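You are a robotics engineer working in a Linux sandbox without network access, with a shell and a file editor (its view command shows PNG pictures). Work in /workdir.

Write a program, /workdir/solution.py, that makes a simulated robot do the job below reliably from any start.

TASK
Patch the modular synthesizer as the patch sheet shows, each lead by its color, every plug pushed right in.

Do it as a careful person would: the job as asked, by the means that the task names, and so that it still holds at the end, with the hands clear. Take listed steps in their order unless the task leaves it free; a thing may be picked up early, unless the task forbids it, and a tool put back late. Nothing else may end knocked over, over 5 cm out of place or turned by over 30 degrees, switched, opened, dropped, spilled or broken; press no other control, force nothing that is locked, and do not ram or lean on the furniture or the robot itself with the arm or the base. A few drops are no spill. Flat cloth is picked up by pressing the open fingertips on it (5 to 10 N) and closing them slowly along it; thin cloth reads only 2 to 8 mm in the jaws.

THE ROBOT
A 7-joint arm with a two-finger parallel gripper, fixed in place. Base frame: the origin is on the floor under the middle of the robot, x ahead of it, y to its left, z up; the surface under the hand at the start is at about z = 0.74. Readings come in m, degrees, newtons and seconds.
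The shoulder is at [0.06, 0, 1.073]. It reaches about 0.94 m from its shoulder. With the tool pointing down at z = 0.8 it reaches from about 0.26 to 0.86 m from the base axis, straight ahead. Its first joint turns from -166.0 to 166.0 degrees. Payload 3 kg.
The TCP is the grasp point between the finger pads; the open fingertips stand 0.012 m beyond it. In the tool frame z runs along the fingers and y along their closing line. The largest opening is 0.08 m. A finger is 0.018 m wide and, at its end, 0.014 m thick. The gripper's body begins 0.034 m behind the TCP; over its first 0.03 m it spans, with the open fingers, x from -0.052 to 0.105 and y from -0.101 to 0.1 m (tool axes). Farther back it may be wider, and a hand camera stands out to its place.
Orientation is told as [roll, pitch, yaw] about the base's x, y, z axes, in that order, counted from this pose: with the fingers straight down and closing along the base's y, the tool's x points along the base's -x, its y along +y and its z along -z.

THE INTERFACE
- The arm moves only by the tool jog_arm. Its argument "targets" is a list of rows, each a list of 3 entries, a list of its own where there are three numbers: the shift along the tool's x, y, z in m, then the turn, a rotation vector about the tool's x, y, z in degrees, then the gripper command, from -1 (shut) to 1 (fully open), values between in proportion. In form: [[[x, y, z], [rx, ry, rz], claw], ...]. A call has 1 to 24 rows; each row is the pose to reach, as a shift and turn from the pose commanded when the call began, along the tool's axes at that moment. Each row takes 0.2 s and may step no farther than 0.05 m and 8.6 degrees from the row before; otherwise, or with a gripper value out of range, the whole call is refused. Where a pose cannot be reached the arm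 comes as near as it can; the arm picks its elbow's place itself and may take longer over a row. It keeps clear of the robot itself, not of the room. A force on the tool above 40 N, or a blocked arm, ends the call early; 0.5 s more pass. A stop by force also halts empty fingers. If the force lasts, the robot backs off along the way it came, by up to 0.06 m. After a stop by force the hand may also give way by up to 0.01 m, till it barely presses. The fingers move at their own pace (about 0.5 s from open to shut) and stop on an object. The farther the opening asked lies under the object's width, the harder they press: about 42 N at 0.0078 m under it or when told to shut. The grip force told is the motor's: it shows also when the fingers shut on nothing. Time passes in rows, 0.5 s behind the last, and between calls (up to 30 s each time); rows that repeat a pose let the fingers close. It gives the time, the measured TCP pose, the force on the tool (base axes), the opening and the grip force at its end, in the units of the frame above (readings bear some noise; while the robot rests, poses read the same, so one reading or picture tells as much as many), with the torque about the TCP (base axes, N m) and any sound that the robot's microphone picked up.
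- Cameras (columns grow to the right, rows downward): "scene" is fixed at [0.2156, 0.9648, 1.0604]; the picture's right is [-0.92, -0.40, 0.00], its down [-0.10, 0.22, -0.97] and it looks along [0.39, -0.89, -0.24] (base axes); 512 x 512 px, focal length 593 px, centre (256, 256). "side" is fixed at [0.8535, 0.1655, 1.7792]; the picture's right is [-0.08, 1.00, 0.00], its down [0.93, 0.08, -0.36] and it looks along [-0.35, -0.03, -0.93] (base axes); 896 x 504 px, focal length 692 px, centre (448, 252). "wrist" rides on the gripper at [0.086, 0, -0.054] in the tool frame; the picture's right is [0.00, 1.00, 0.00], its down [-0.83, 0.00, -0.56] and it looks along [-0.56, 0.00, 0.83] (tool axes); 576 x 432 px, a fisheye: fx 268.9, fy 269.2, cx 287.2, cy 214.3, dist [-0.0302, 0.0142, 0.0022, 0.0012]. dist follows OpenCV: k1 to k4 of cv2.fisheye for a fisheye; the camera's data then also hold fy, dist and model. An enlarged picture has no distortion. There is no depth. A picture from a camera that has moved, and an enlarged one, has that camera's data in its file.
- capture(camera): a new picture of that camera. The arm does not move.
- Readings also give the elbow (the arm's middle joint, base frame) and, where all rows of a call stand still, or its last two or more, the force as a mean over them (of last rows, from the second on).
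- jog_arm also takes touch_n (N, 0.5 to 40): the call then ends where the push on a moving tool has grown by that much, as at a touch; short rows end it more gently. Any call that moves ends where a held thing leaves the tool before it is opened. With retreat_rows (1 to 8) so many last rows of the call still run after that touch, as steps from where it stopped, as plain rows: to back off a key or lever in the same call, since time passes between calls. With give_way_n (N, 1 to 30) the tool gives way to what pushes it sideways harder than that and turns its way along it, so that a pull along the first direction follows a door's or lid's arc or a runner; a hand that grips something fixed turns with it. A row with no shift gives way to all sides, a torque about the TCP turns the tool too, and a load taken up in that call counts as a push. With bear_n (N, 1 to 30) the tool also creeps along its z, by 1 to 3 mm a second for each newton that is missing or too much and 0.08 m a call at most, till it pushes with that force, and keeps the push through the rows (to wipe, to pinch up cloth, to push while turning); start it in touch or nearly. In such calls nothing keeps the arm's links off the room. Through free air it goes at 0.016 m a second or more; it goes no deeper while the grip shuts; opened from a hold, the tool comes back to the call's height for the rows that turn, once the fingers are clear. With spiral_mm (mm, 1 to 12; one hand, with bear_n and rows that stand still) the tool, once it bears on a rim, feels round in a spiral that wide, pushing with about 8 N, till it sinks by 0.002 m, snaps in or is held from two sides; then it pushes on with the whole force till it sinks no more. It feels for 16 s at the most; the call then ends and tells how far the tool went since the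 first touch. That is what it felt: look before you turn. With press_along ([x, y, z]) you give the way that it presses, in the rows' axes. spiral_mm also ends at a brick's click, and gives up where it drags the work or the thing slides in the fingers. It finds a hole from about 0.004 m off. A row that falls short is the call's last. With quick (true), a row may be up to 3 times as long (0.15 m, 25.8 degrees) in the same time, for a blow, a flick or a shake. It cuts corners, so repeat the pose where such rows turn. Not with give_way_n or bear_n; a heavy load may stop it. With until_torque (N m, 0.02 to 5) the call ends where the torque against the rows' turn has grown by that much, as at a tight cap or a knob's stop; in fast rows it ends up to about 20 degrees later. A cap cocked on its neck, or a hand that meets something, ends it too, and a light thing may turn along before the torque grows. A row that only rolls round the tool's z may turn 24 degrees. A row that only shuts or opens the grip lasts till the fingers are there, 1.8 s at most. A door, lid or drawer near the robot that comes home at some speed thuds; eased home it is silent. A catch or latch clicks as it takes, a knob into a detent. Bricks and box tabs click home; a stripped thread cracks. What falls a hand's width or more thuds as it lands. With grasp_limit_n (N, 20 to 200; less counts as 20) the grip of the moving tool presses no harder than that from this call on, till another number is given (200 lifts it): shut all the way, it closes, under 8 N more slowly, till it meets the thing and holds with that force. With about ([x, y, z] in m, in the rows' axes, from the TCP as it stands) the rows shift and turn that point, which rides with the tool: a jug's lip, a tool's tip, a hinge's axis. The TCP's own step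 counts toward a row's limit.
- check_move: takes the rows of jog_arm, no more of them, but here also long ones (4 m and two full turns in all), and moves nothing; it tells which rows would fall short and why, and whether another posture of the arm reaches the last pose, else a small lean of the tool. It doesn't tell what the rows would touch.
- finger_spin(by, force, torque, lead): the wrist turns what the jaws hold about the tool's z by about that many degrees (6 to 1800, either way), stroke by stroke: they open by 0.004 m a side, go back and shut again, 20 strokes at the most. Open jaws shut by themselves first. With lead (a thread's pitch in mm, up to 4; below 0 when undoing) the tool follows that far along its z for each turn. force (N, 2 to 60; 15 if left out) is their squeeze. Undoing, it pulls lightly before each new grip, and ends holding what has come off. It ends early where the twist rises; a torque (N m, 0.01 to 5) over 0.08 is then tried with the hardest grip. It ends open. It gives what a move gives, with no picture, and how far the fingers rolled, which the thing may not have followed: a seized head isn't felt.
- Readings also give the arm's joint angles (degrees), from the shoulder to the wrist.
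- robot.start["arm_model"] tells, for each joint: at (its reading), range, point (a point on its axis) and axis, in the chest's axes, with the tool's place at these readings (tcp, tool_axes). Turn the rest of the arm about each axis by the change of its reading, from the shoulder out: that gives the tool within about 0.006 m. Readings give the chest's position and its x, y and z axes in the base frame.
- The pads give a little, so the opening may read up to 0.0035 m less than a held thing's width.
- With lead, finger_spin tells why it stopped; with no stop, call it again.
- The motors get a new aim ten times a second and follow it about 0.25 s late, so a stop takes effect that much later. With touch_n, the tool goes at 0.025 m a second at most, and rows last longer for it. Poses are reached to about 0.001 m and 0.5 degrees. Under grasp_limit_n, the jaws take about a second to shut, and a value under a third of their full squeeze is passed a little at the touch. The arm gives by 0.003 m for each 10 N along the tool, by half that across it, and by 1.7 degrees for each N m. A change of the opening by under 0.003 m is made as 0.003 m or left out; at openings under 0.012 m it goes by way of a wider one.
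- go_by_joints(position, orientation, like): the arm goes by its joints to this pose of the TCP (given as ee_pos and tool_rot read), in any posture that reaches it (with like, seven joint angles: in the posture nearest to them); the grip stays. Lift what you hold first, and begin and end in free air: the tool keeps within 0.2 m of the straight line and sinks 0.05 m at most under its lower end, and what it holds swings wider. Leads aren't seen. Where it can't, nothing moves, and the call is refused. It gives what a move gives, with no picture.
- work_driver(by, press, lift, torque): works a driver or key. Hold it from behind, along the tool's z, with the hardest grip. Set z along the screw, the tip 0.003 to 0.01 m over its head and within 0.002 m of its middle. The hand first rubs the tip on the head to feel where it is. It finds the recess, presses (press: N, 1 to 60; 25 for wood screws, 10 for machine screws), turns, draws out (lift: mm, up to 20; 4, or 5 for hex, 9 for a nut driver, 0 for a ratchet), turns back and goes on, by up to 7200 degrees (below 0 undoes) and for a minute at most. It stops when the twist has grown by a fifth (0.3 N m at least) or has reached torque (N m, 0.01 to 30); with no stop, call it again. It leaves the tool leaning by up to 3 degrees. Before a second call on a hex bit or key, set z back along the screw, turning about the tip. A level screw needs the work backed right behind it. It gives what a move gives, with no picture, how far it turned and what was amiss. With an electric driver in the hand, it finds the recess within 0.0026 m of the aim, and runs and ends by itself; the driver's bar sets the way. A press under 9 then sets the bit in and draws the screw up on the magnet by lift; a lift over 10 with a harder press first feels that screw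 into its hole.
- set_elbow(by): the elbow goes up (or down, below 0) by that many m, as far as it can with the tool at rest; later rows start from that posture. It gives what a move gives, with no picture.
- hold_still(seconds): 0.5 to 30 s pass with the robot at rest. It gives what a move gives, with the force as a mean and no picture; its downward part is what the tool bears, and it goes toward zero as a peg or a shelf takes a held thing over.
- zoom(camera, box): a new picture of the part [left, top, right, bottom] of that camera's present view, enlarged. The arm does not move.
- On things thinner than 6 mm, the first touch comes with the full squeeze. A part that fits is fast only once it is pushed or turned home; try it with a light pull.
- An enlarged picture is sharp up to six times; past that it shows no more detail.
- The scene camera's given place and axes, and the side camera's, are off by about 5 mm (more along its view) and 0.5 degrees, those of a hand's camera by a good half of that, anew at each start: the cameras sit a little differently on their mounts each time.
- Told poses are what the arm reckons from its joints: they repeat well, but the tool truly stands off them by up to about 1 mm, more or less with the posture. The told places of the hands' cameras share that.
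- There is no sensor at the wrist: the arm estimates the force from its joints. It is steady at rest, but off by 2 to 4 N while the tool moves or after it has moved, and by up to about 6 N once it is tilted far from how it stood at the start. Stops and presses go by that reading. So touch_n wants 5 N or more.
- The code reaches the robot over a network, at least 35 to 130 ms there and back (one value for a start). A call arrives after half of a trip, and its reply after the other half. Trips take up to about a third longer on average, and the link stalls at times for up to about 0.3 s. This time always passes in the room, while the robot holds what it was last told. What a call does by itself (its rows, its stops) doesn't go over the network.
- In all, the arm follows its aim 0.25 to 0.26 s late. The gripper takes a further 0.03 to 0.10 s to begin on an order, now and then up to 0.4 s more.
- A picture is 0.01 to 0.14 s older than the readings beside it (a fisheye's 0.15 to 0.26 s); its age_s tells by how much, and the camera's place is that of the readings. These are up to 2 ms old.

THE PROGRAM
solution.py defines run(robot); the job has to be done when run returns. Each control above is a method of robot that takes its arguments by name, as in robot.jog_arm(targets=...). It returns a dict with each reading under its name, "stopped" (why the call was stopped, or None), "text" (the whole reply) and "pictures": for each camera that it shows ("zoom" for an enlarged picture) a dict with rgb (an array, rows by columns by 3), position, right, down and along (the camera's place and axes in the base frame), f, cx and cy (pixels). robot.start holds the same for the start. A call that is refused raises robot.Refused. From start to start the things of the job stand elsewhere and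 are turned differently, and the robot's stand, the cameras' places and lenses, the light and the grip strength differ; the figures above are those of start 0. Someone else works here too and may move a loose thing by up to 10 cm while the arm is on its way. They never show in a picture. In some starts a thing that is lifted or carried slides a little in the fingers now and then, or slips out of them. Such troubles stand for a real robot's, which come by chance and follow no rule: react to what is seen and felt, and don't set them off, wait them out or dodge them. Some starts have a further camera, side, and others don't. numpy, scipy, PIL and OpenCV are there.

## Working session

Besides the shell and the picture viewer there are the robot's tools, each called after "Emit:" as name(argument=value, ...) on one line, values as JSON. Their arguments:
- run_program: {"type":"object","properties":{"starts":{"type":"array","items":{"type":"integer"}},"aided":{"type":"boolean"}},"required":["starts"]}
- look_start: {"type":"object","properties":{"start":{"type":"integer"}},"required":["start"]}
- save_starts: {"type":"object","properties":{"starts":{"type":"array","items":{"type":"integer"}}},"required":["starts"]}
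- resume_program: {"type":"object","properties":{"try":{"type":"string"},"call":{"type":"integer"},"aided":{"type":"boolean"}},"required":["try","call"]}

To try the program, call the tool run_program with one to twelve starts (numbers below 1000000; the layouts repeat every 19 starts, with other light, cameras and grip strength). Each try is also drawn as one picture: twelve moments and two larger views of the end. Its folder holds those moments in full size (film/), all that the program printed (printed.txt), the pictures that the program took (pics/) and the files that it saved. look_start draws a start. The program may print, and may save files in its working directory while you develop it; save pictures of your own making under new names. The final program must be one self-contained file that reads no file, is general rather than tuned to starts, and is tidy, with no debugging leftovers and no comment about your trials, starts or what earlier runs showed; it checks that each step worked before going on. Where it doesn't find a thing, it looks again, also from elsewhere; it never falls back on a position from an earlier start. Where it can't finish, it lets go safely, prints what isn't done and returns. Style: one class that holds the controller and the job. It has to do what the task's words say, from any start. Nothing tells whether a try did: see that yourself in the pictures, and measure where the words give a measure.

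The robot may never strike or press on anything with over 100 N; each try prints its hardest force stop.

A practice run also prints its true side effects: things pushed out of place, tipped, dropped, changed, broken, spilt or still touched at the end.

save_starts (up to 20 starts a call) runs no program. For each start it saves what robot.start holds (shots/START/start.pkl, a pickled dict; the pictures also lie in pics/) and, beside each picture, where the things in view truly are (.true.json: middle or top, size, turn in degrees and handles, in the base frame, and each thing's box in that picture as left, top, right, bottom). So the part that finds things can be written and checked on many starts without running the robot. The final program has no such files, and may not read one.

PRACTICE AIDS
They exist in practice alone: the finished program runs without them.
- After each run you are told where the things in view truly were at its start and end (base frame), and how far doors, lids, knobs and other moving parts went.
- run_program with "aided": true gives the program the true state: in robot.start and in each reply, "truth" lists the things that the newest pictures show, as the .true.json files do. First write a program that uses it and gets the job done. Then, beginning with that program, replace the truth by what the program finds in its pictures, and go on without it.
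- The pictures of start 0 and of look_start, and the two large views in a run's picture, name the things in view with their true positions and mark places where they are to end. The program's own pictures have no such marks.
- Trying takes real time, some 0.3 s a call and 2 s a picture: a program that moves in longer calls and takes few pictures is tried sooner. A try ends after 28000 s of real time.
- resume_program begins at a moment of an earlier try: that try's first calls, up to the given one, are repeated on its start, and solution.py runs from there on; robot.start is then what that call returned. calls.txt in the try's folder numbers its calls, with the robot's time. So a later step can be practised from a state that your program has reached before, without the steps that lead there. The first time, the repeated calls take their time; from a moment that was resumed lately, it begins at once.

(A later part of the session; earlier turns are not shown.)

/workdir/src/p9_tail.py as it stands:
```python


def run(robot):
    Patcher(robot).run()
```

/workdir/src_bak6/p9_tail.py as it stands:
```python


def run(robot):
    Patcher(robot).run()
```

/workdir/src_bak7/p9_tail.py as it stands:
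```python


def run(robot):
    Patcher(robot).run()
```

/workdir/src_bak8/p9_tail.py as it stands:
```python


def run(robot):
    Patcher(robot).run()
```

Emit:
run_program(starts=[77,78,79,80,81,82,83,85,86,90,92,94])

```text
start 77: the program ran to its end; ended at 1115 s after 796 calls; force stops 0; side effects: none; picture: runs/043_start77/film.png
truly, at the start (base frame, m): yellow patch lead middle [0.507, -0.213, 0.743]; yellow patch plug middle [0.401, -0.185, 0.746], turned -89.0 degrees; yellow patch plug middle [0.402, -0.223, 0.746], turned -89.0 degrees; green patch lead middle [0.632, 0.409, 0.743]; green patch plug middle [0.527, 0.386, 0.746], turned -68.0 degrees; green patch plug middle [0.541, 0.351, 0.746], turned -68.0 degrees; red patch lead middle [0.559, -0.339, 0.743]; red patch plug middle [0.458, -0.302, 0.746], turned -100.0 degrees; red patch plug middle [0.451, -0.339, 0.746], turned -100.0 degrees; blue patch lead middle [0.556, 0.323, 0.743]; blue patch plug middle [0.448, 0.321, 0.746], turned -79.0 degrees; blue patch plug middle [0.455, 0.283, 0.746], turned -79.0 degrees; purple patch lead middle [0.602, -0.411, 0.743]; purple patch plug middle [0.495, -0.421, 0.746], turned -74.0 degrees; purple patch plug middle [0.505, -0.458, 0.746], turned -74.0 degrees; modular synthesizer middle [0.543, 0.014, 0.77], turned -97.0 degrees
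truly, at the end (base frame, m): yellow patch lead middle [0.618, 0.13, 0.834]; yellow patch plug middle [0.563, 0.185, 0.798], turned -171.0 degrees; yellow patch plug middle [0.554, 0.109, 0.798], turned -98.0 degrees; green patch lead middle [0.57, 0.081, 0.853]; green patch plug middle [0.519, 0.152, 0.798], turned -169.0 degrees; green patch plug middle [0.505, 0.039, 0.798], turned -96.0 degrees; red patch lead middle [0.601, 0.002, 0.836]; red patch plug middle [0.549, 0.072, 0.798], turned 179.0 degrees; red patch plug middle [0.535, -0.042, 0.798], turned -97.0 degrees; blue patch lead middle [0.59, -0.091, 0.838]; blue patch plug middle [0.531, -0.079, 0.798], turned -82.0 degrees; blue patch plug middle [0.526, -0.117, 0.798], turned -17.0 degrees; purple patch lead middle [0.499, -0.095, 0.879]; purple patch plug middle [0.501, 0.001, 0.798], turned -143.0 degrees; purple patch plug middle [0.486, -0.112, 0.798], turned -96.0 degrees; modular synthesizer middle [0.542, 0.015, 0.77], turned -97.0 degrees
All leads are patched.

start 78: the program ran to its end; ended at 1113 s after 788 calls; force stops 0; side effects: none; picture: runs/043_start78/film.png
truly, at the start (base frame, m): yellow patch lead middle [0.593, 0.234, 0.743]; yellow patch plug middle [0.485, 0.24, 0.746], turned -57.0 degrees; yellow patch plug middle [0.506, 0.208, 0.746], turned -57.0 degrees; green patch lead middle [0.205, 0.673, 0.743]; green patch plug middle [0.1, 0.65, 0.746], turned -68.0 degrees; green patch plug middle [0.114, 0.615, 0.746], turned -68.0 degrees; red patch lead middle [0.758, 0.255, 0.743]; red patch plug middle [0.669, 0.193, 0.746], turned -45.0 degrees; red patch plug middle [0.696, 0.166, 0.746], turned -43.0 degrees; blue patch lead middle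 [0.412, 0.692, 0.743]; blue patch plug middle [0.309, 0.657, 0.746], turned -61.0 degrees; blue patch plug middle [0.327, 0.624, 0.746], turned -61.0 degrees; purple patch lead middle [0.856, 0.231, 0.743]; purple patch plug middle [0.8, 0.143, 0.746], turned -24.0 degrees; purple patch plug middle [0.829, 0.125, 0.746], turned -20.0 degrees
truly, at the end (base frame, m): yellow patch lead middle [0.414, 0.494, 0.815]; yellow patch plug middle [0.373, 0.572, 0.798], turned -78.0 degrees; yellow patch plug middle [0.423, 0.515, 0.798], turned -49.0 degrees; green patch lead middle [0.443, 0.514, 0.868]; green patch plug middle [0.368, 0.517, 0.798], turned -48.0 degrees; green patch plug middle [0.442, 0.431, 0.798], turned 4.0 degrees; red patch lead middle [0.529, 0.477, 0.866]; red patch plug middle [0.448, 0.486, 0.798], turned -106.0 degrees; red patch plug middle [0.522, 0.4, 0.798], turned -37.0 degrees; blue patch lead middle [0.604, 0.4, 0.828]; blue patch plug middle [0.547, 0.371, 0.798], turned -47.0 degrees; blue patch plug middle [0.572, 0.342, 0.798], turned 39.0 degrees; purple patch lead middle [0.546, 0.38, 0.846]; purple patch plug middle [0.542, 0.316, 0.798], turned -49.0 degrees; purple patch plug middle [0.467, 0.402, 0.798], turned 150.0 degrees; modular synthesizer middle [0.485, 0.443, 0.77], turned -49.0 degrees
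All leads are patched.

start 79: the program ran to its end; ended at 1085 s after 766 calls; force stops 0; side effects: none; picture: runs/043_start79/film.png
truly, at the start (base frame, m): yellow patch lead middle [0.519, 0.175, 0.743]; yellow patch plug middle [0.444, 0.097, 0.746], turned -34.0 degrees; yellow patch plug middle [0.476, 0.075, 0.746], turned -34.0 degrees; green patch lead middle [0.244, 0.665, 0.744]; green patch plug middle [0.135, 0.659, 0.746], turned -78.0 degrees; green patch plug middle [0.145, 0.622, 0.746], turned -75.0 degrees; red patch lead middle [0.698, 0.203, 0.743]; red patch plug middle [0.63, 0.118, 0.746], turned -29.0 degrees; red patch plug middle [0.664, 0.1, 0.746], turned -29.0 degrees; blue patch lead middle [0.222, 0.607, 0.743]; blue patch plug middle [0.152, 0.525, 0.746], turned -32.0 degrees; blue patch plug middle [0.184, 0.504, 0.746], turned -31.0 degrees; purple patch lead middle [0.657, 0.057, 0.743]; purple patch plug middle [0.568, -0.009, 0.746], turned -30.0 degrees; purple patch plug middle [0.601, -0.028, 0.746], turned -30.0 degrees; modular synthesizer middle [0.411, 0.385, 0.77], turned -35.0 degrees
truly, at the end (base frame, m): yellow patch lead middle [0.333, 0.51, 0.83]; yellow patch plug middle [0.333, 0.439, 0.798], turned -23.0 degrees; yellow patch plug middle [0.271, 0.483, 0.798], turned -32.0 degrees; green patch lead middle [0.362, 0.44, 0.85]; green patch plug middle [0.278, 0.429, 0.798], turned -124.0 degrees; green patch plug middle [0.371, 0.362, 0.798], turned -24.0 degrees; red patch lead middle [0.442, 0.435, 0.838]; red patch plug middle [0.363, 0.417, 0.798], turned -35.0 degrees; red patch plug middle [0.456, 0.35, 0.798], turned 31.0 degrees; blue patch lead middle [0.534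, 0.372, 0.835]; blue patch plug middle [0.487, 0.328, 0.798], turned -33.0 degrees; blue patch plug middle [0.518, 0.306, 0.798], turned 52.0 degrees; purple patch lead middle [0.484, 0.341, 0.85]; purple patch plug middle [0.402, 0.34, 0.798], turned -33.0 degrees; purple patch plug middle [0.494, 0.274, 0.798], turned -35.0 degrees; modular synthesizer middle [0.41, 0.384, 0.77], turned -36.0 degrees
All leads are patched.

start 80: the program ran to its end; ended at 996 s after 742 calls; force stops 0; side effects: none; picture: runs/043_start80/film.png
truly, at the start (base frame, m): yellow patch lead middle [0.595, -0.097, 0.743]; yellow patch plug middle [0.492, -0.062, 0.746], turned -98.0 degrees; yellow patch plug middle [0.487, -0.1, 0.746], turned -98.0 degrees; green patch lead middle [0.472, 0.575, 0.743]; green patch plug middle [0.367, 0.599, 0.746], turned -92.0 degrees; green patch plug middle [0.365, 0.561, 0.746], turned -92.0 degrees; red patch lead middle [0.432, -0.15, 0.743]; red patch plug middle [0.338, -0.096, 0.746], turned -110.0 degrees; red patch plug middle [0.325, -0.131, 0.746], turned -110.0 degrees; blue patch lead middle [0.445, 0.346, 0.743]; blue patch plug middle [0.347, 0.391, 0.746], turned -105.0 degrees; blue patch plug middle [0.337, 0.354, 0.746], turned -105.0 degrees; purple patch lead middle [0.5, -0.246, 0.743]; purple patch plug middle [0.394, -0.263, 0.746], turned -71.0 degrees; purple patch plug middle [0.406, -0.299, 0.746], turned -71.0 degrees; modular synthesizer middle [0.542, 0.184, 0.77], turned -107.0 degrees
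truly, at the end (base frame, m): yellow patch lead middle [0.634, 0.285, 0.832]; yellow patch plug middle [0.592, 0.348, 0.798], turned 157.0 degrees; yellow patch plug middle [0.57, 0.275, 0.798], turned -110.0 degrees; green patch lead middle [0.58, 0.25, 0.863]; green patch plug middle [0.543, 0.323, 0.798], turned -139.0 degrees; green patch plug middle [0.509, 0.214, 0.798], turned -106.0 degrees; red patch lead middle [0.595, 0.18, 0.83]; red patch plug middle [0.559, 0.239, 0.798], turned -106.0 degrees; red patch plug middle [0.525, 0.13, 0.798], turned 19.0 degrees; blue patch lead middle [0.569, 0.057, 0.842]; blue patch plug middle [0.514, 0.094, 0.798], turned -155.0 degrees; blue patch plug middle [0.502, 0.057, 0.798], turned -110.0 degrees; purple patch lead middle [0.537, 0.097, 0.851]; purple patch plug middle [0.498, 0.178, 0.798], turned -150.0 degrees; purple patch plug middle [0.464, 0.069, 0.798], turned -130.0 degrees; modular synthesizer middle [0.542, 0.184, 0.77], turned -107.0 degrees
All leads are patched.

start 81: the program ran to its end; ended at 1475 s after 1032 calls; force stops 0; side effects: none; picture: runs/043_start81/film.png
truly, at the start (base frame, m): yellow patch lead middle [0.466, 0.159, 0.743]; yellow patch plug middle [0.371, 0.107, 0.746], turned -51.0 degrees; yellow patch plug middle [0.395, 0.077, 0.746], turned -51.0 degrees; green patch lead middle [0.107, 0.693, 0.744]; green patch plug middle [0.009, 0.646, 0.746], turned -54.0 degrees; green patch plug middle [0.035, 0.614, 0.746], turned -56.0 degrees; red patch lead middle [0.616, 0.215, 0.743]; red patch plug middle [0.53, 0.15, 0.746], turned -43.0 degrees; red patch plug middle [0.558, 0.124, 0.746], turned -43.0 degrees; blue patch lead middle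 [0.064, 0.6, 0.743]; blue patch plug middle [-0.016, 0.527, 0.746], turned -37.0 degrees; blue patch plug middle [0.013, 0.503, 0.746], turned -37.0 degrees; purple patch lead middle [0.662, 0.156, 0.743]; purple patch plug middle [0.585, 0.081, 0.746], turned -36.0 degrees; purple patch plug middle [0.615, 0.059, 0.746], turned -36.0 degrees; modular synthesizer middle [0.279, 0.42, 0.77], turned -33.0 degrees
truly, at the end (base frame, m): yellow patch lead middle [0.153, 0.592, 0.839]; yellow patch plug middle [0.094, 0.554, 0.798], turned -26.0 degrees; yellow patch plug middle [0.161, 0.517, 0.798], turned 55.0 degrees; green patch lead middle [0.171, 0.528, 0.85]; green patch plug middle [0.108, 0.5, 0.798], turned -27.0 degrees; green patch plug middle [0.208, 0.445, 0.798], turned 77.0 degrees; red patch lead middle [0.271, 0.523, 0.859]; red patch plug middle [0.194, 0.499, 0.798], turned -28.0 degrees; red patch plug middle [0.294, 0.444, 0.798], turned 13.0 degrees; blue patch lead middle [0.358, 0.473, 0.826]; blue patch plug middle [0.327, 0.425, 0.798], turned -5.0 degrees; blue patch plug middle [0.361, 0.407, 0.798], turned 104.0 degrees; purple patch lead middle [0.287, 0.419, 0.898]; purple patch plug middle [0.341, 0.372, 0.798], turned 132.0 degrees; purple patch plug middle [0.242, 0.427, 0.799], turned 121.0 degrees; modular synthesizer middle [0.244, 0.471, 0.77], turned -29.0 degrees
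purple lead: the arm could not follow the way
purple lead: the arm could not follow the way
purple lead: the arm could not follow the way
All leads are patched.

start 82: the program ran to its end; ended at 986 s after 704 calls; force stops 1, the hardest at 40 N; side effects: none; picture: runs/043_start82/film.png
truly, at the start (base frame, m): yellow patch lead middle [0.561, 0.149, 0.743]; yellow patch plug middle [0.455, 0.122, 0.746], turned -67.0 degrees; yellow patch plug middle [0.473, 0.089, 0.746], turned -67.0 degrees; green patch lead middle [0.124, 0.726, 0.743]; green patch plug middle [0.051, 0.647, 0.746], turned -32.0 degrees; green patch plug middle [0.083, 0.626, 0.746], turned -32.0 degrees; red patch lead middle [0.659, 0.178, 0.744]; red patch plug middle [0.583, 0.101, 0.746], turned -33.0 degrees; red patch plug middle [0.617, 0.077, 0.746], turned -33.0 degrees; blue patch lead middle [0.192, 0.516, 0.743]; blue patch plug middle [0.117, 0.437, 0.746], turned -33.0 degrees; blue patch plug middle [0.149, 0.417, 0.746], turned -33.0 degrees; purple patch lead middle [0.701, 0.075, 0.743]; purple patch plug middle [0.649, -0.02, 0.746], turned -19.0 degrees; purple patch plug middle [0.685, -0.032, 0.746], turned -19.0 degrees; modular synthesizer middle [0.407, 0.411, 0.77], turned -39.0 degrees
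truly, at the end (base frame, m): yellow patch lead middle [0.336, 0.539, 0.844]; yellow patch plug middle [0.267, 0.513, 0.798], turned -90.0 degrees; yellow patch plug middle [0.327, 0.466, 0.798], turned -27.0 degrees; green patch lead middle [0.358, 0.459, 0.857]; green patch plug middle [0.273, 0.458, 0.798], turned -130.0 degrees; green patch plug middle [0.363, 0.388, 0.798], turned -12.0 degrees; red patch lead middle [0.443, 0.454, 0.839]; red patch plug middle [0.357, 0.443, 0.798], turned -85.0 degrees; red patch plug middle [0.448, 0.374, 0.798], turned -38.0 degrees; blue patch lead middle [0.517, 0.394, 0.831]; blue patch plug middle [0.478, 0.351, 0.798], turned -33.0 degrees; blue patch plug middle [0.508, 0.327, 0.798], turned 78.0 degrees; purple patch lead middle [0.479, 0.371, 0.859]; purple patch plug middle [0.393, 0.365, 0.797], turned -119.0 degrees; purple patch plug middle [0.484, 0.296, 0.798], turned -36.0 degrees; modular synthesizer middle [0.403, 0.408, 0.77], turned -38.0 degrees
All leads are patched.

start 83: the program ran to its end; ended at 981 s after 713 calls; force stops 0; side effects: none; picture: runs/043_start83/film.png
truly, at the start (base frame, m): yellow patch lead middle [0.671, -0.224, 0.743]; yellow patch plug middle [0.563, -0.22, 0.746], turned -82.0 degrees; yellow patch plug middle [0.568, -0.257, 0.746], turned -82.0 degrees; green patch lead middle [0.722, 0.382, 0.743]; green patch plug middle [0.616, 0.401, 0.746], turned -90.0 degrees; green patch plug middle [0.616, 0.363, 0.746], turned -90.0 degrees; red patch lead middle [0.67, -0.292, 0.743]; red patch plug middle [0.562, -0.296, 0.746], turned -78.0 degrees; red patch plug middle [0.57, -0.333, 0.746], turned -78.0 degrees; blue patch lead middle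 [0.668, 0.278, 0.743]; blue patch plug middle [0.568, 0.236, 0.746], turned -57.0 degrees; blue patch plug middle [0.588, 0.204, 0.746], turned -57.0 degrees; purple patch lead middle [0.785, -0.372, 0.743]; purple patch plug middle [0.68, -0.398, 0.746], turned -66.0 degrees; purple patch plug middle [0.696, -0.433, 0.746], turned -66.0 degrees
truly, at the end (base frame, m): yellow patch lead middle [0.839, 0.145, 0.837]; yellow patch plug middle [0.776, 0.188, 0.798], turned -173.0 degrees; yellow patch plug middle [0.778, 0.112, 0.798], turned -92.0 degrees; green patch lead middle [0.797, 0.099, 0.852]; green patch plug middle [0.737, 0.149, 0.798], turned -89.0 degrees; green patch plug middle [0.739, 0.035, 0.798], turned 2.0 degrees; red patch lead middle [0.84, 0.014, 0.839]; red patch plug middle [0.778, 0.074, 0.798], turned -161.0 degrees; red patch plug middle [0.78, -0.04, 0.798], turned -89.0 degrees; blue patch lead middle [0.838, -0.084, 0.824]; blue patch plug middle [0.781, -0.078, 0.798], turned -86.0 degrees; blue patch plug middle [0.781, -0.116, 0.798], turned 38.0 degrees; purple patch lead middle [0.784, -0.072, 0.849]; purple patch plug middle [0.741, -0.117, 0.798], turned -88.0 degrees; purple patch plug middle [0.74, -0.003, 0.798], turned 132.0 degrees; modular synthesizer middle [0.779, 0.017, 0.77], turned -89.0 degrees
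All leads are patched.

start 85: the program ran to its end; ended at 1068 s after 777 calls; force stops 0; side effects: none; picture: runs/043_start85/film.png
truly, at the start (base frame, m): yellow patch lead middle [0.597, 0.228, 0.743]; yellow patch plug middle [0.518, 0.154, 0.746], turned -37.0 degrees; yellow patch plug middle [0.548, 0.131, 0.746], turned -37.0 degrees; green patch lead middle [0.194, 0.667, 0.744]; green patch plug middle [0.086, 0.648, 0.746], turned -71.0 degrees; green patch plug middle [0.102, 0.614, 0.746], turned -69.0 degrees; red patch lead middle [0.766, 0.178, 0.744]; red patch plug middle [0.658, 0.178, 0.746], turned -80.0 degrees; red patch plug middle [0.664, 0.14, 0.746], turned -77.0 degrees; blue patch lead middle [0.251, 0.66, 0.744]; blue patch plug middle [0.18, 0.578, 0.746], turned -32.0 degrees; blue patch plug middle [0.207, 0.561, 0.746], turned -33.0 degrees; purple patch lead middle [0.731, 0.118, 0.743]; purple patch plug middle [0.644, 0.052, 0.746], turned -43.0 degrees; purple patch plug middle [0.673, 0.028, 0.746], turned -43.0 degrees; modular synthesizer middle [0.412, 0.414, 0.77], turned -62.0 degrees
truly, at the end (base frame, m): yellow patch lead middle [0.407, 0.548, 0.835]; yellow patch plug middle [0.331, 0.564, 0.798], turned -156.0 degrees; yellow patch plug middle [0.367, 0.497, 0.798], turned -63.0 degrees; green patch lead middle [0.386, 0.486, 0.855]; green patch plug middle [0.314, 0.511, 0.798], turned 129.0 degrees; green patch plug middle [0.368, 0.411, 0.798], turned -164.0 degrees; red patch lead middle [0.47, 0.437, 0.84]; red patch plug middle [0.385, 0.464, 0.798], turned -110.0 degrees; red patch plug middle [0.44, 0.364, 0.798], turned -85.0 degrees; blue patch lead middle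 [0.511, 0.352, 0.825]; blue patch plug middle [0.458, 0.33, 0.798], turned -58.0 degrees; blue patch plug middle [0.476, 0.297, 0.798], turned 58.0 degrees; purple patch lead middle [0.466, 0.344, 0.854]; purple patch plug middle [0.386, 0.378, 0.798], turned 166.0 degrees; purple patch plug middle [0.441, 0.278, 0.798], turned -61.0 degrees; modular synthesizer middle [0.412, 0.414, 0.77], turned -62.0 degrees
All leads are patched.

start 86: the program ran to its end; ended at 1031 s after 759 calls; force stops 0; side effects: none; picture: runs/043_start86/film.png
truly, at the start (base frame, m): yellow patch lead middle [0.461, 0.369, 0.743]; yellow patch plug middle [0.358, 0.337, 0.746], turned -63.0 degrees; yellow patch plug middle [0.375, 0.303, 0.746], turned -63.0 degrees; green patch lead middle [0.049, 0.76, 0.743]; green patch plug middle [-0.061, 0.757, 0.746], turned -80.0 degrees; green patch plug middle [-0.05, 0.721, 0.746], turned -77.0 degrees; red patch lead middle [0.502, 0.288, 0.743]; red patch plug middle [0.397, 0.26, 0.746], turned -65.0 degrees; red patch plug middle [0.413, 0.226, 0.746], turned -65.0 degrees; blue patch lead middle [0.128, 0.714, 0.743]; blue patch plug middle [0.036, 0.655, 0.746], turned -51.0 degrees; blue patch plug middle [0.059, 0.632, 0.746], turned -47.0 degrees; purple patch lead middle [0.596, 0.203, 0.743]; purple patch plug middle [0.488, 0.204, 0.746], turned -80.0 degrees; purple patch plug middle [0.494, 0.167, 0.746], turned -80.0 degrees
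truly, at the end (base frame, m): yellow patch lead middle [0.306, 0.713, 0.829]; yellow patch plug middle [0.23, 0.718, 0.798], turned -149.0 degrees; yellow patch plug middle [0.275, 0.657, 0.798], turned -58.0 degrees; green patch lead middle [0.292, 0.658, 0.853]; green patch plug middle [0.22, 0.664, 0.798], turned -53.0 degrees; green patch plug middle [0.287, 0.572, 0.798], turned 69.0 degrees; red patch lead middle [0.382, 0.602, 0.83]; red patch plug middle [0.297, 0.626, 0.798], turned -162.0 degrees; red patch plug middle [0.364, 0.534, 0.798], turned -54.0 degrees; blue patch lead middle [0.451, 0.522, 0.839]; blue patch plug middle [0.387, 0.503, 0.798], turned -146.0 degrees; blue patch plug middle [0.409, 0.472, 0.798], turned -57.0 degrees; purple patch lead middle [0.385, 0.535, 0.852]; purple patch plug middle [0.309, 0.541, 0.798], turned -54.0 degrees; purple patch plug middle [0.377, 0.449, 0.798], turned 40.0 degrees; modular synthesizer middle [0.331, 0.58, 0.77], turned -54.0 degrees
All leads are patched.

start 90: the program ran to its end; ended at 800 s after 568 calls; force stops 0; side effects: none; picture: runs/043_start90/film.png
truly, at the start (base frame, m): yellow patch lead middle [0.586, 0.302, 0.743]; yellow patch plug middle [0.483, 0.269, 0.746], turned -63.0 degrees; yellow patch plug middle [0.501, 0.236, 0.746], turned -63.0 degrees; green patch lead middle [-0.011, 0.712, 0.743]; green patch plug middle [-0.084, 0.633, 0.746], turned -33.0 degrees; green patch plug middle [-0.052, 0.612, 0.746], turned -33.0 degrees; red patch lead middle [0.405, 0.208, 0.743]; red patch plug middle [0.33, 0.13, 0.746], turned -34.0 degrees; red patch plug middle [0.361, 0.109, 0.746], turned -34.0 degrees; blue patch lead middle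 [0.069, 0.523, 0.743]; blue patch plug middle [0.06, 0.469, 0.746], turned -68.0 degrees; blue patch plug middle [0.074, 0.434, 0.746], turned -68.0 degrees; purple patch lead middle [0.573, 0.113, 0.743]; purple patch plug middle [0.47, 0.08, 0.746], turned -62.0 degrees; purple patch plug middle [0.488, 0.046, 0.746], turned -62.0 degrees
truly, at the end (base frame, m): yellow patch lead middle [0.586, 0.302, 0.743]; yellow patch plug middle [0.483, 0.269, 0.746], turned -63.0 degrees; yellow patch plug middle [0.501, 0.236, 0.746], turned -63.0 degrees; green patch lead middle [-0.01, 0.713, 0.743]; green patch plug middle [-0.084, 0.633, 0.746], turned -33.0 degrees; green patch plug middle [-0.054, 0.616, 0.746], turned -36.0 degrees; red patch lead middle [0.406, 0.208, 0.743]; red patch plug middle [0.33, 0.13, 0.746], turned -35.0 degrees; red patch plug middle [0.354, 0.115, 0.746], turned -37.0 degrees; blue patch lead middle [0.198, 0.237, 0.74]; blue patch plug middle [0.277, 0.294, 0.798], turned -56.0 degrees; blue patch plug middle [0.177, 0.225, 0.604], turned 58.0 degrees; purple patch lead middle [0.573, 0.113, 0.743]; purple patch plug middle [0.47, 0.08, 0.746], turned -62.0 degrees; purple patch plug middle [0.488, 0.046, 0.746], turned -62.0 degrees; modular synthesizer middle [0.235, 0.379, 0.77], turned -64.0 degrees
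blue lead: the lead did not come along
blue lead: the lead did not come along
blue lead: the fingers did not get it
blue lead: the fingers did not get it
blue lead: the corner of the case was out of reach
red lead: the corner of the case was out of reach
red lead: the corner of the case was out of reach
red lead: the fingers did not get it

start 92: the program ran to its end; ended at 1612 s after 1207 calls; force stops 0; side effects: none; picture: runs/043_start92/film.png
truly, at the start (base frame, m): yellow patch lead middle [0.642, 0.22, 0.743]; yellow patch plug middle [0.553, 0.159, 0.746], turned -46.0 degrees; yellow patch plug middle [0.579, 0.132, 0.746], turned -46.0 degrees; green patch lead middle [0.162, 0.628, 0.744]; green patch plug middle [0.069, 0.571, 0.746], turned -47.0 degrees; green patch plug middle [0.096, 0.543, 0.746], turned -49.0 degrees; red patch lead middle [0.564, 0.11, 0.743]; red patch plug middle [0.47, 0.067, 0.746], turned -17.0 degrees; red patch plug middle [0.507, 0.056, 0.746], turned -17.0 degrees; blue patch lead middle [0.154, 0.567, 0.743]; blue patch plug middle [0.108, 0.469, 0.746], turned -16.0 degrees; blue patch plug middle [0.145, 0.459, 0.746], turned -16.0 degrees; purple patch lead middle [0.723, 0.054, 0.743]; purple patch plug middle [0.625, 0.008, 0.746], turned -55.0 degrees; purple patch plug middle [0.647, -0.023, 0.746], turned -55.0 degrees; modular synthesizer middle [0.403, 0.36, 0.77], turned -65.0 degrees
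truly, at the end (base frame, m): yellow patch lead middle [0.396, 0.503, 0.833]; yellow patch plug middle [0.362, 0.447, 0.798], turned -46.0 degrees; yellow patch plug middle [0.33, 0.515, 0.798], turned 13.0 degrees; green patch lead middle [0.386, 0.422, 0.846]; green patch plug middle [0.31, 0.464, 0.798], turned 156.0 degrees; green patch plug middle [0.358, 0.361, 0.798], turned -65.0 degrees; red patch lead middle [0.382, 0.329, 0.818]; red patch plug middle [0.379, 0.412, 0.798], turned 112.0 degrees; red patch plug middle [0.427, 0.309, 0.798], turned -62.0 degrees; blue patch lead middle [0.504, 0.289, 0.857]; blue patch plug middle [0.443, 0.274, 0.798], turned -60.0 degrees; blue patch plug middle [0.459, 0.24, 0.798], turned -11.0 degrees; purple patch lead middle [0.448, 0.292, 0.873]; purple patch plug middle [0.375, 0.326, 0.798], turned -92.0 degrees; purple patch plug middle [0.423, 0.223, 0.798], turned -76.0 degrees; modular synthesizer middle [0.403, 0.36, 0.77], turned -65.0 degrees
All leads are patched.

start 94: the program ran to its end; ended at 974 s after 721 calls; force stops 0; side effects: none; picture: runs/043_start94/film.png
truly, at the start (base frame, m): yellow patch lead middle [0.593, 0.306, 0.743]; yellow patch plug middle [0.509, 0.237, 0.746], turned -41.0 degrees; yellow patch plug middle [0.538, 0.212, 0.746], turned -41.0 degrees; green patch lead middle [0.091, 0.771, 0.743]; green patch plug middle [0.018, 0.692, 0.746], turned -33.0 degrees; green patch plug middle [0.05, 0.671, 0.746], turned -33.0 degrees; red patch lead middle [0.571, 0.203, 0.743]; red patch plug middle [0.477, 0.147, 0.746], turned -47.0 degrees; red patch plug middle [0.503, 0.12, 0.746], turned -47.0 degrees; blue patch lead middle [0.095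, 0.59, 0.743]; blue patch plug middle [-0.002, 0.543, 0.746], turned -54.0 degrees; blue patch plug middle [0.02, 0.512, 0.746], turned -54.0 degrees; purple patch lead middle [0.665, 0.223, 0.743]; purple patch plug middle [0.579, 0.159, 0.746], turned -44.0 degrees; purple patch plug middle [0.606, 0.132, 0.746], turned -44.0 degrees; modular synthesizer middle [0.346, 0.45, 0.77], turned -32.0 degrees
truly, at the end (base frame, m): yellow patch lead middle [0.263, 0.575, 0.842]; yellow patch plug middle [0.201, 0.54, 0.798], turned -30.0 degrees; yellow patch plug middle [0.266, 0.5, 0.798], turned 29.0 degrees; green patch lead middle [0.285, 0.509, 0.854]; green patch plug middle [0.212, 0.486, 0.798], turned -43.0 degrees; green patch plug middle [0.309, 0.426, 0.798], turned 57.0 degrees; red patch lead middle [0.362, 0.503, 0.823]; red patch plug middle [0.298, 0.48, 0.798], turned -20.0 degrees; red patch plug middle [0.395, 0.42, 0.798], turned 86.0 degrees; blue patch lead middle [0.469, 0.442, 0.824]; blue patch plug middle [0.427, 0.4, 0.798], turned -31.0 degrees; blue patch plug middle [0.459, 0.38, 0.798], turned 103.0 degrees; purple patch lead middle [0.405, 0.431, 0.848]; purple patch plug middle [0.341, 0.406, 0.798], turned -31.0 degrees; purple patch plug middle [0.438, 0.346, 0.798], turned 56.0 degrees; modular synthesizer middle [0.346, 0.45, 0.77], turned -32.0 degrees
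All leads are patched.
```

```bash
cd /workdir; grep -v '^   \[' runs/043_start90/log.txt | grep -v '^plan_\|^fit_either\|^stands\|^fit_panel\|^unfold' | cut -c1-150 | head -90
```

```text
find_case [0.277, 0.4245, 0.787, 0.7806] 
read_sheet 5 
find_plugs ('blue', ['[-114, 182, -40] hd-23 tl0 cr0.00 ', '[-128, 147, -41] hd-23 tl0 cr0.00 ']) 
caught_at ([-0.076, 0.19, -0.041], [0.175, 0.209], 0.039) 
reach_down (True, 0.023) 
take ('blue', [0, 0, -23], '[-114, 182, -41] hd-22 tl0', '') 
begin_lead ========== 
find_plugs ('blue', ['[-165, 252, -40] hd-1 tl1 cr0.00 ', '[-135, 183, -40] hd17 tl0 cr0.00 ']) 
caught_at None 
reach_down (True, 0.023) 
take ('blue', [0, 44, -1], '[-165, 253, -41] hd-1 tl0', '') 
sight_hole ('FILTER OUT', [-0.7, 1.2, -0.3]) 
sight_tip True 
feel_for (True, [0, -45, 0]) 
push True 
plug_in (np.True_, True) 
begin_lead ========== 
find_plugs ('blue', ['[-84, -59, -38] hd77 tl-10 cr0.00 ']) cpu3
cable_piece None 
cable_in_air ['[-58, -38, 34] hd148 tl35', '[-67, -31, 42] hd139 tl40', '[-65, -4, 74] hd46 tl8', '[-56, 3, 76] hd33 tl-26', '[-70, -7, 10] hd-8 tl87'
reach_down (True, 0.023) 
take (None, [0, -15, 148], '[-58, -38, 34] hd148 tl35', '') 
stir TROUBLE the lead did not come along
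finish_lead TROUBLE the lead did not come along
find_plugs ('blue', ['[-87, -55, -39] hd71 tl-7 cr0.00 ']) 
cable_piece None 
cable_in_air ['[-72, -53, 50] hd147 tl25', '[-83, -45, 59] hd139 tl36', '[-91, -36, 68] hd111 tl39', '[-80, -15, -1] hd-162 tl70', '[-85, -17, 13] hd-
reach_down (True, 0.023) 
take (None, [0, -5, 147], '[-72, -53, 50] hd147 tl25', '') 
stir TROUBLE the lead did not come along
finish_lead TROUBLE the lead did not come along
cable_piece None 
cable_in_air ['[-72, -53, 51] hd158 tl22', '[-85, -46, 57] hd146 tl23', '[-95, -37, 63] hd131 tl28', '[-70, 3, 52] hd74 tl40', '[-101, -18, 76] hd75 t
reach_down (True, 0.023) 
take (None, [0, -2, 158], '[-72, -53, 51] hd158 tl22', '') 
stir  
find_case [0.2344, 0.379, 0.787, 0.4591] 
find_plugs ('blue', ['[-119, -57, -39] hd67 tl0 cr0.00 ']) 
reach_down (True, 0.023) 
take TROUBLE the fingers did not get it
finish_lead TROUBLE the fingers did not get it
find_plugs ('blue', ['[-149, -44, -39] hd62 tl-2 cr0.10 ']) 
reach_down (True, 0.023) 
take ('blue', [-9, 22, 59], '[-147, -40, -41] hd63 tl0', '') 
finish_lead ========== cpu5
find_plugs ('blue', ['[-127, 76, -40] hd2 tl1 cr0.00 ']) 
reach_down (True, 0.023) 
take ('blue', [0, 1, -178], '[-127, 76, -41] hd2 tl0', '') 
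finish_lead ========== cpu4
find_plugs ('blue', ['[-127, 81, -40] hd2 tl0 cr0.00 ']) 
reach_down (True, 0.023) 
take ('blue', [8, -17, -1], '[-126, 81, -41] hd1 tl0', '') 
finish_lead ========== cpu9
find_plugs ('blue', ['[-4, -320, -34] hd14 tl21 cr0.07 ']) 
reach_down (True, 0.023) 
take TROUBLE the fingers did not get it
finish_lead TROUBLE the fingers did not get it
cable_piece [37, -312, -41] hd49 tl0 
cable_in_air ['[33, -312, -36] hd29 tl-20', '[34, -297, -27] hd106 tl31', '[29, -288, -19] hd117 tl27', '[38, -301, -38] hd105 tl23', '[32, -287, -31]
reach_down (True, 0.034) 
take (None, [0, 40, 0], '[33, -312, -36] hd29 tl-20', '') 
stir  cpu3
move_case TROUBLE the corner of the case was out of reach
put_case_back TROUBLE the corner of the case was out of reach
find_plugs ('red', ['[-4, -286, -40] hd23 tl0 cr0.20 ', '[-20, -261, -40] hd29 tl0 cr-0.20 ']) 
caught_at None 
move_case TROUBLE the corner of the case was out of reach
put_case_back TROUBLE the corner of the case was out of reach
begin_lead TROUBLE the corner of the case was out of reach
find_plugs ('red', ['[-4, -286, -40] hd23 tl0 cr0.16 ', '[-21, -261, -39] hd29 tl0 cr-0.23 ']) 
caught_at None 
move_case TROUBLE the corner of the case was out of reach
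put_case_back TROUBLE the corner of the case was out of reach
begin_lead TROUBLE the corner of the case was out of reach
caught_at None 
cable_piece [60, -262, -41] hd23 tl0 
reach_down (True, 0.023) 
take TROUBLE the fingers did not get it
stir TROUBLE the fingers did not get it
GAVE UP
END 800.2 cpu 63.842352015
```

```bash
cd /workdir && grep -n '^fit_panel\|^find_case\|TROUBLE\|^take\|^move_case\|REFUSED' runs/043_start81/log.txt | sed -E 's/, \[-?[0-9.]+(, -?[0-9.]+){12}\]//' | cut -c1-130 | head -50
```

```text
4:fit_panel (14, [14], [0.2808, 0.421, 0.787, 1.0015]) 
5:fit_panel (14, [14], [0.2808, 0.421, 0.787, 1.0014]) 
6:find_case [0.2808, 0.421, 0.787, 1.0014] 
25:fit_panel (54, [7, 7, 7, 6, 6, 7, 7, 7], [0.2798, 0.4201, 0.787, 0.9972]) 
26:fit_panel (54, [7, 7, 7, 6, 6, 7, 7, 7], [0.2798, 0.4201, 0.787, 0.9972]) 
73:take ('yellow', [0, 44, -18], '[-208, -250, -41] hd-18 tl0', '') 
133:take ('yellow', [0, 14, 7], '[-127, 105, -30] hd7 tl31', '') 
197:take ('blue', [0, 20, 176], '[-65, 307, -41] hd-5 tl0', '') 
238:take ('blue', [0, 42, -3], '[-78, 364, -41] hd-3 tl0', '') 
294:take ('blue', [0, 20, 3], '[-142, -142, -33] hd3 tl25', '') 
355:take ('red', [0, 44, -10], '[-85, -359, -41] hd-10 tl0', '') 
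414:take ('red', [0, 5, -13], '[-110, 13, -26] hd-13 tl40', '') 
500:take ('green', [0, -1, -20], '[50, 353, -41] hd-20 tl0', '') 
545:take ('green', [0, 45, 0], '[-90, 446, -41] hd0 tl0', '') 
607:take ('green', [0, 24, 9], '[-170, 68, -35] hd9 tl21', '') 
635:   [583] go_by_joints REFUSED it found no way there; nothing moved [[0.27, 0.3, 0.92], [-23.0, -7.94, 60.33], [-61.06, 29.89, 
679:take ('purple', [0, 44, -3], '[-113, -441, -41] hd-3 tl0', '') 
691:   [637] go_by_joints REFUSED it found no way there; nothing moved [[0.24, 0.31, 0.93], [2.23, -15.43, 64.38], [-57.01, 77.88,
693:   [638] go_by_joints REFUSED it found no way there; nothing moved [[0.27, 0.37, 0.86], [0.06, -45.39, 68.59], [-52.62, 85.35,
695:begin_lead TROUBLE the arm could not follow the way
756:take ('purple', [0, 44, -11], '[-116, -448, -41] hd-10 tl0', '') 
768:   [709] go_by_joints REFUSED it found no way there; nothing moved [[0.24, 0.31, 0.93], [2.23, -15.43, 64.38], [-57.01, 77.88,
770:   [710] go_by_joints REFUSED it found no way there; nothing moved [[0.27, 0.37, 0.86], [0.06, -45.39, 68.59], [-52.62, 85.35,
772:begin_lead TROUBLE the arm could not follow the way
800:take (None, [0, 0, 85], '[-76, -367, -41] hd85 tl0', '') 
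848:take ('purple', [0, 39, -49], '[-201, -372, -39] hd-49 tl6', '') 
858:   [784] go_by_joints REFUSED it found no way there; nothing moved [[0.24, 0.31, 0.93], [2.23, -15.43, 64.38], [-57.01, 77.88,
860:   [785] go_by_joints REFUSED it found no way there; nothing moved [[0.27, 0.37, 0.86], [0.06, -45.39, 68.59], [-52.62, 85.35,
862:begin_lead TROUBLE the arm could not follow the way
911:take ('purple', [0, 46, -83], '[-196, -376, -41] hd-84 tl0', '') 
972:take ('purple', [0, 26, -10], '[-152, -24, -36] hd-9 tl18', '') 
1052:   [960] go_by_joints REFUSED it found no way there; nothing moved [[0.29, 0.29, 0.91], [-7.13, -19.57, 71.47], [-66.51, 60.3
1071:   [978] go_by_joints REFUSED it found no way there; nothing moved [[0.34, 0.29, 1.0], [-0.0, -22.89, 74.34], [-5.52, -41.59,
1082:   [987] go_by_joints REFUSED it found no way there; nothing moved [[0.37, 0.27, 1.0], [0.14, -23.1, 74.38], [-11.33, -37.78,
1115:fit_panel (0, [0], [0.2798, 0.4201, 0.787, 0.9972]) 
1116:fit_panel (0, [0], [0.2798, 0.4201, 0.787, 0.9972]) 
1120:fit_panel (4, [4], [0.2453, 0.4708, 0.787, 1.0656]) 
1121:fit_panel (4, [4], [0.2453, 0.4708, 0.787, 1.0656]) 
1122:find_case [0.2453, 0.4708, 0.787, 1.0656] 
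```

View /workdir/runs/043_start90/film.png

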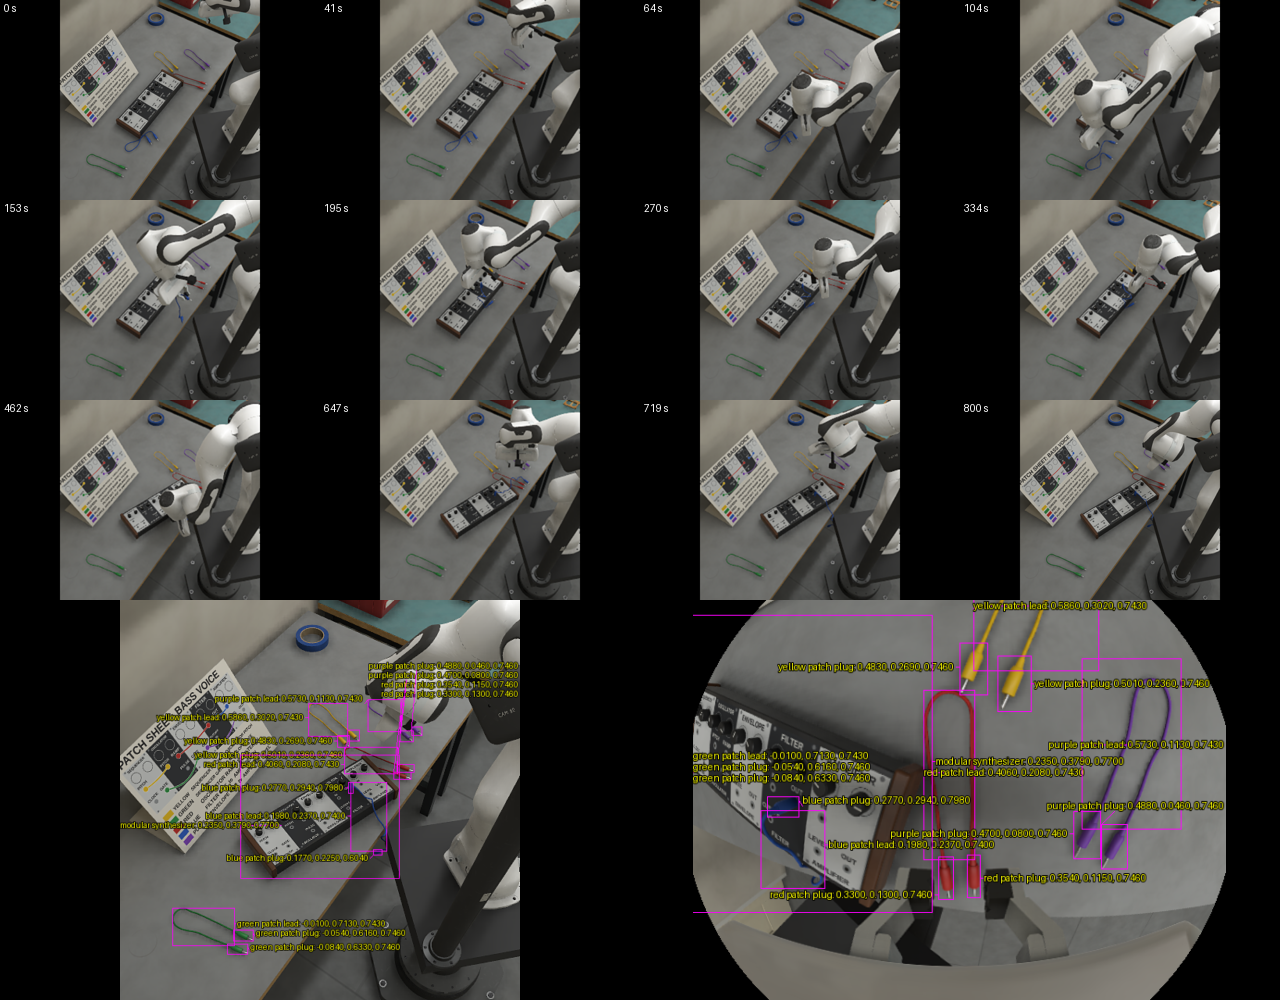

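```bash
cd /workdir; ls; wc -l src/*.py; cat mk.sh
```

```text
__pycache__
ba.py
ba0.pkl
base.py
e1.py
e10.py
e11.py
e12.py
e13.py
e14.py
e15.py
e16.py
e17.py
e18.py
e19.py
e2.py
e20.py
e3.py
e4.py
e5.py
e6.py
e7.py
e8.py
e9.py
ed.py
findpic.py
fnd.py
held.pkl
held_fit.pkl
holes.pkl
kin.py
kin_body.py
lay.py
lg.sh
lg2.sh
lk.py
main.py
mk.sh
mkres.py
montage.py
off.py
pf.sh
pics
runs
shots
solution.py
src
src_bak1
src_bak2
src_bak3
src_bak4
src_bak5
src_bak6
src_bak7
src_bak8
start0
synths.pkl
t1.py
t10.py
t11.py
t12.py
t13.py
t14.py
t15.py
t16.py
t17.py
t18.out
t18.py
t19.py
t19b.py
t2.py
t20.py
t21.py
t22.py
t23.py
t24.py
t25.py
t26.py
t27.py
t28.py
t29.py
t3.py
t30.py
t31.py
t32.py
t33.py
t34.py
t35.py
t36.py
t37.py
t38.py
t39.py
t4.py
t40.py
t41.py
t42.py
t43.py
t44.py
t45.py
t5.py
t6.py
t7.py
t8.py
t9.py
view
    84 src/dev.py
   187 src/p0_head.py
   207 src/p1_arm.py
    90 src/p2_cam.py
   247 src/p3_synth.py
   247 src/p4_plug.py
   241 src/p5_hand.py
   212 src/p6_insert.py
   217 src/p7_job.py
     4 src/p9_tail.py
     1 src/x0.py
    14 src/x1.py
    11 src/x2.py
    31 src/x3.py
    14 src/x4.py
    12 src/x5.py
    33 src/x6.py
    25 src/x7.py
    19 src/x8.py
     8 src/x9.py
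  1904 total
#!/bin/bash
# mk.sh            -> clean solution;  mk.sh x.py -> solution with dev harness and x.py
cd /workdir/src
cat p[0-8]_*.py | sed -e :a -e '/^\n*$/{$d;N;ba' -e '}' > ../main.py; cat p9_tail.py >> ../main.py
if [ $# -gt 0 ]; then cat ../main.py dev.py "$@" > ../solution.py; else cp ../main.py ../solution.py; fi
python3 -m py_compile ../solution.py
```

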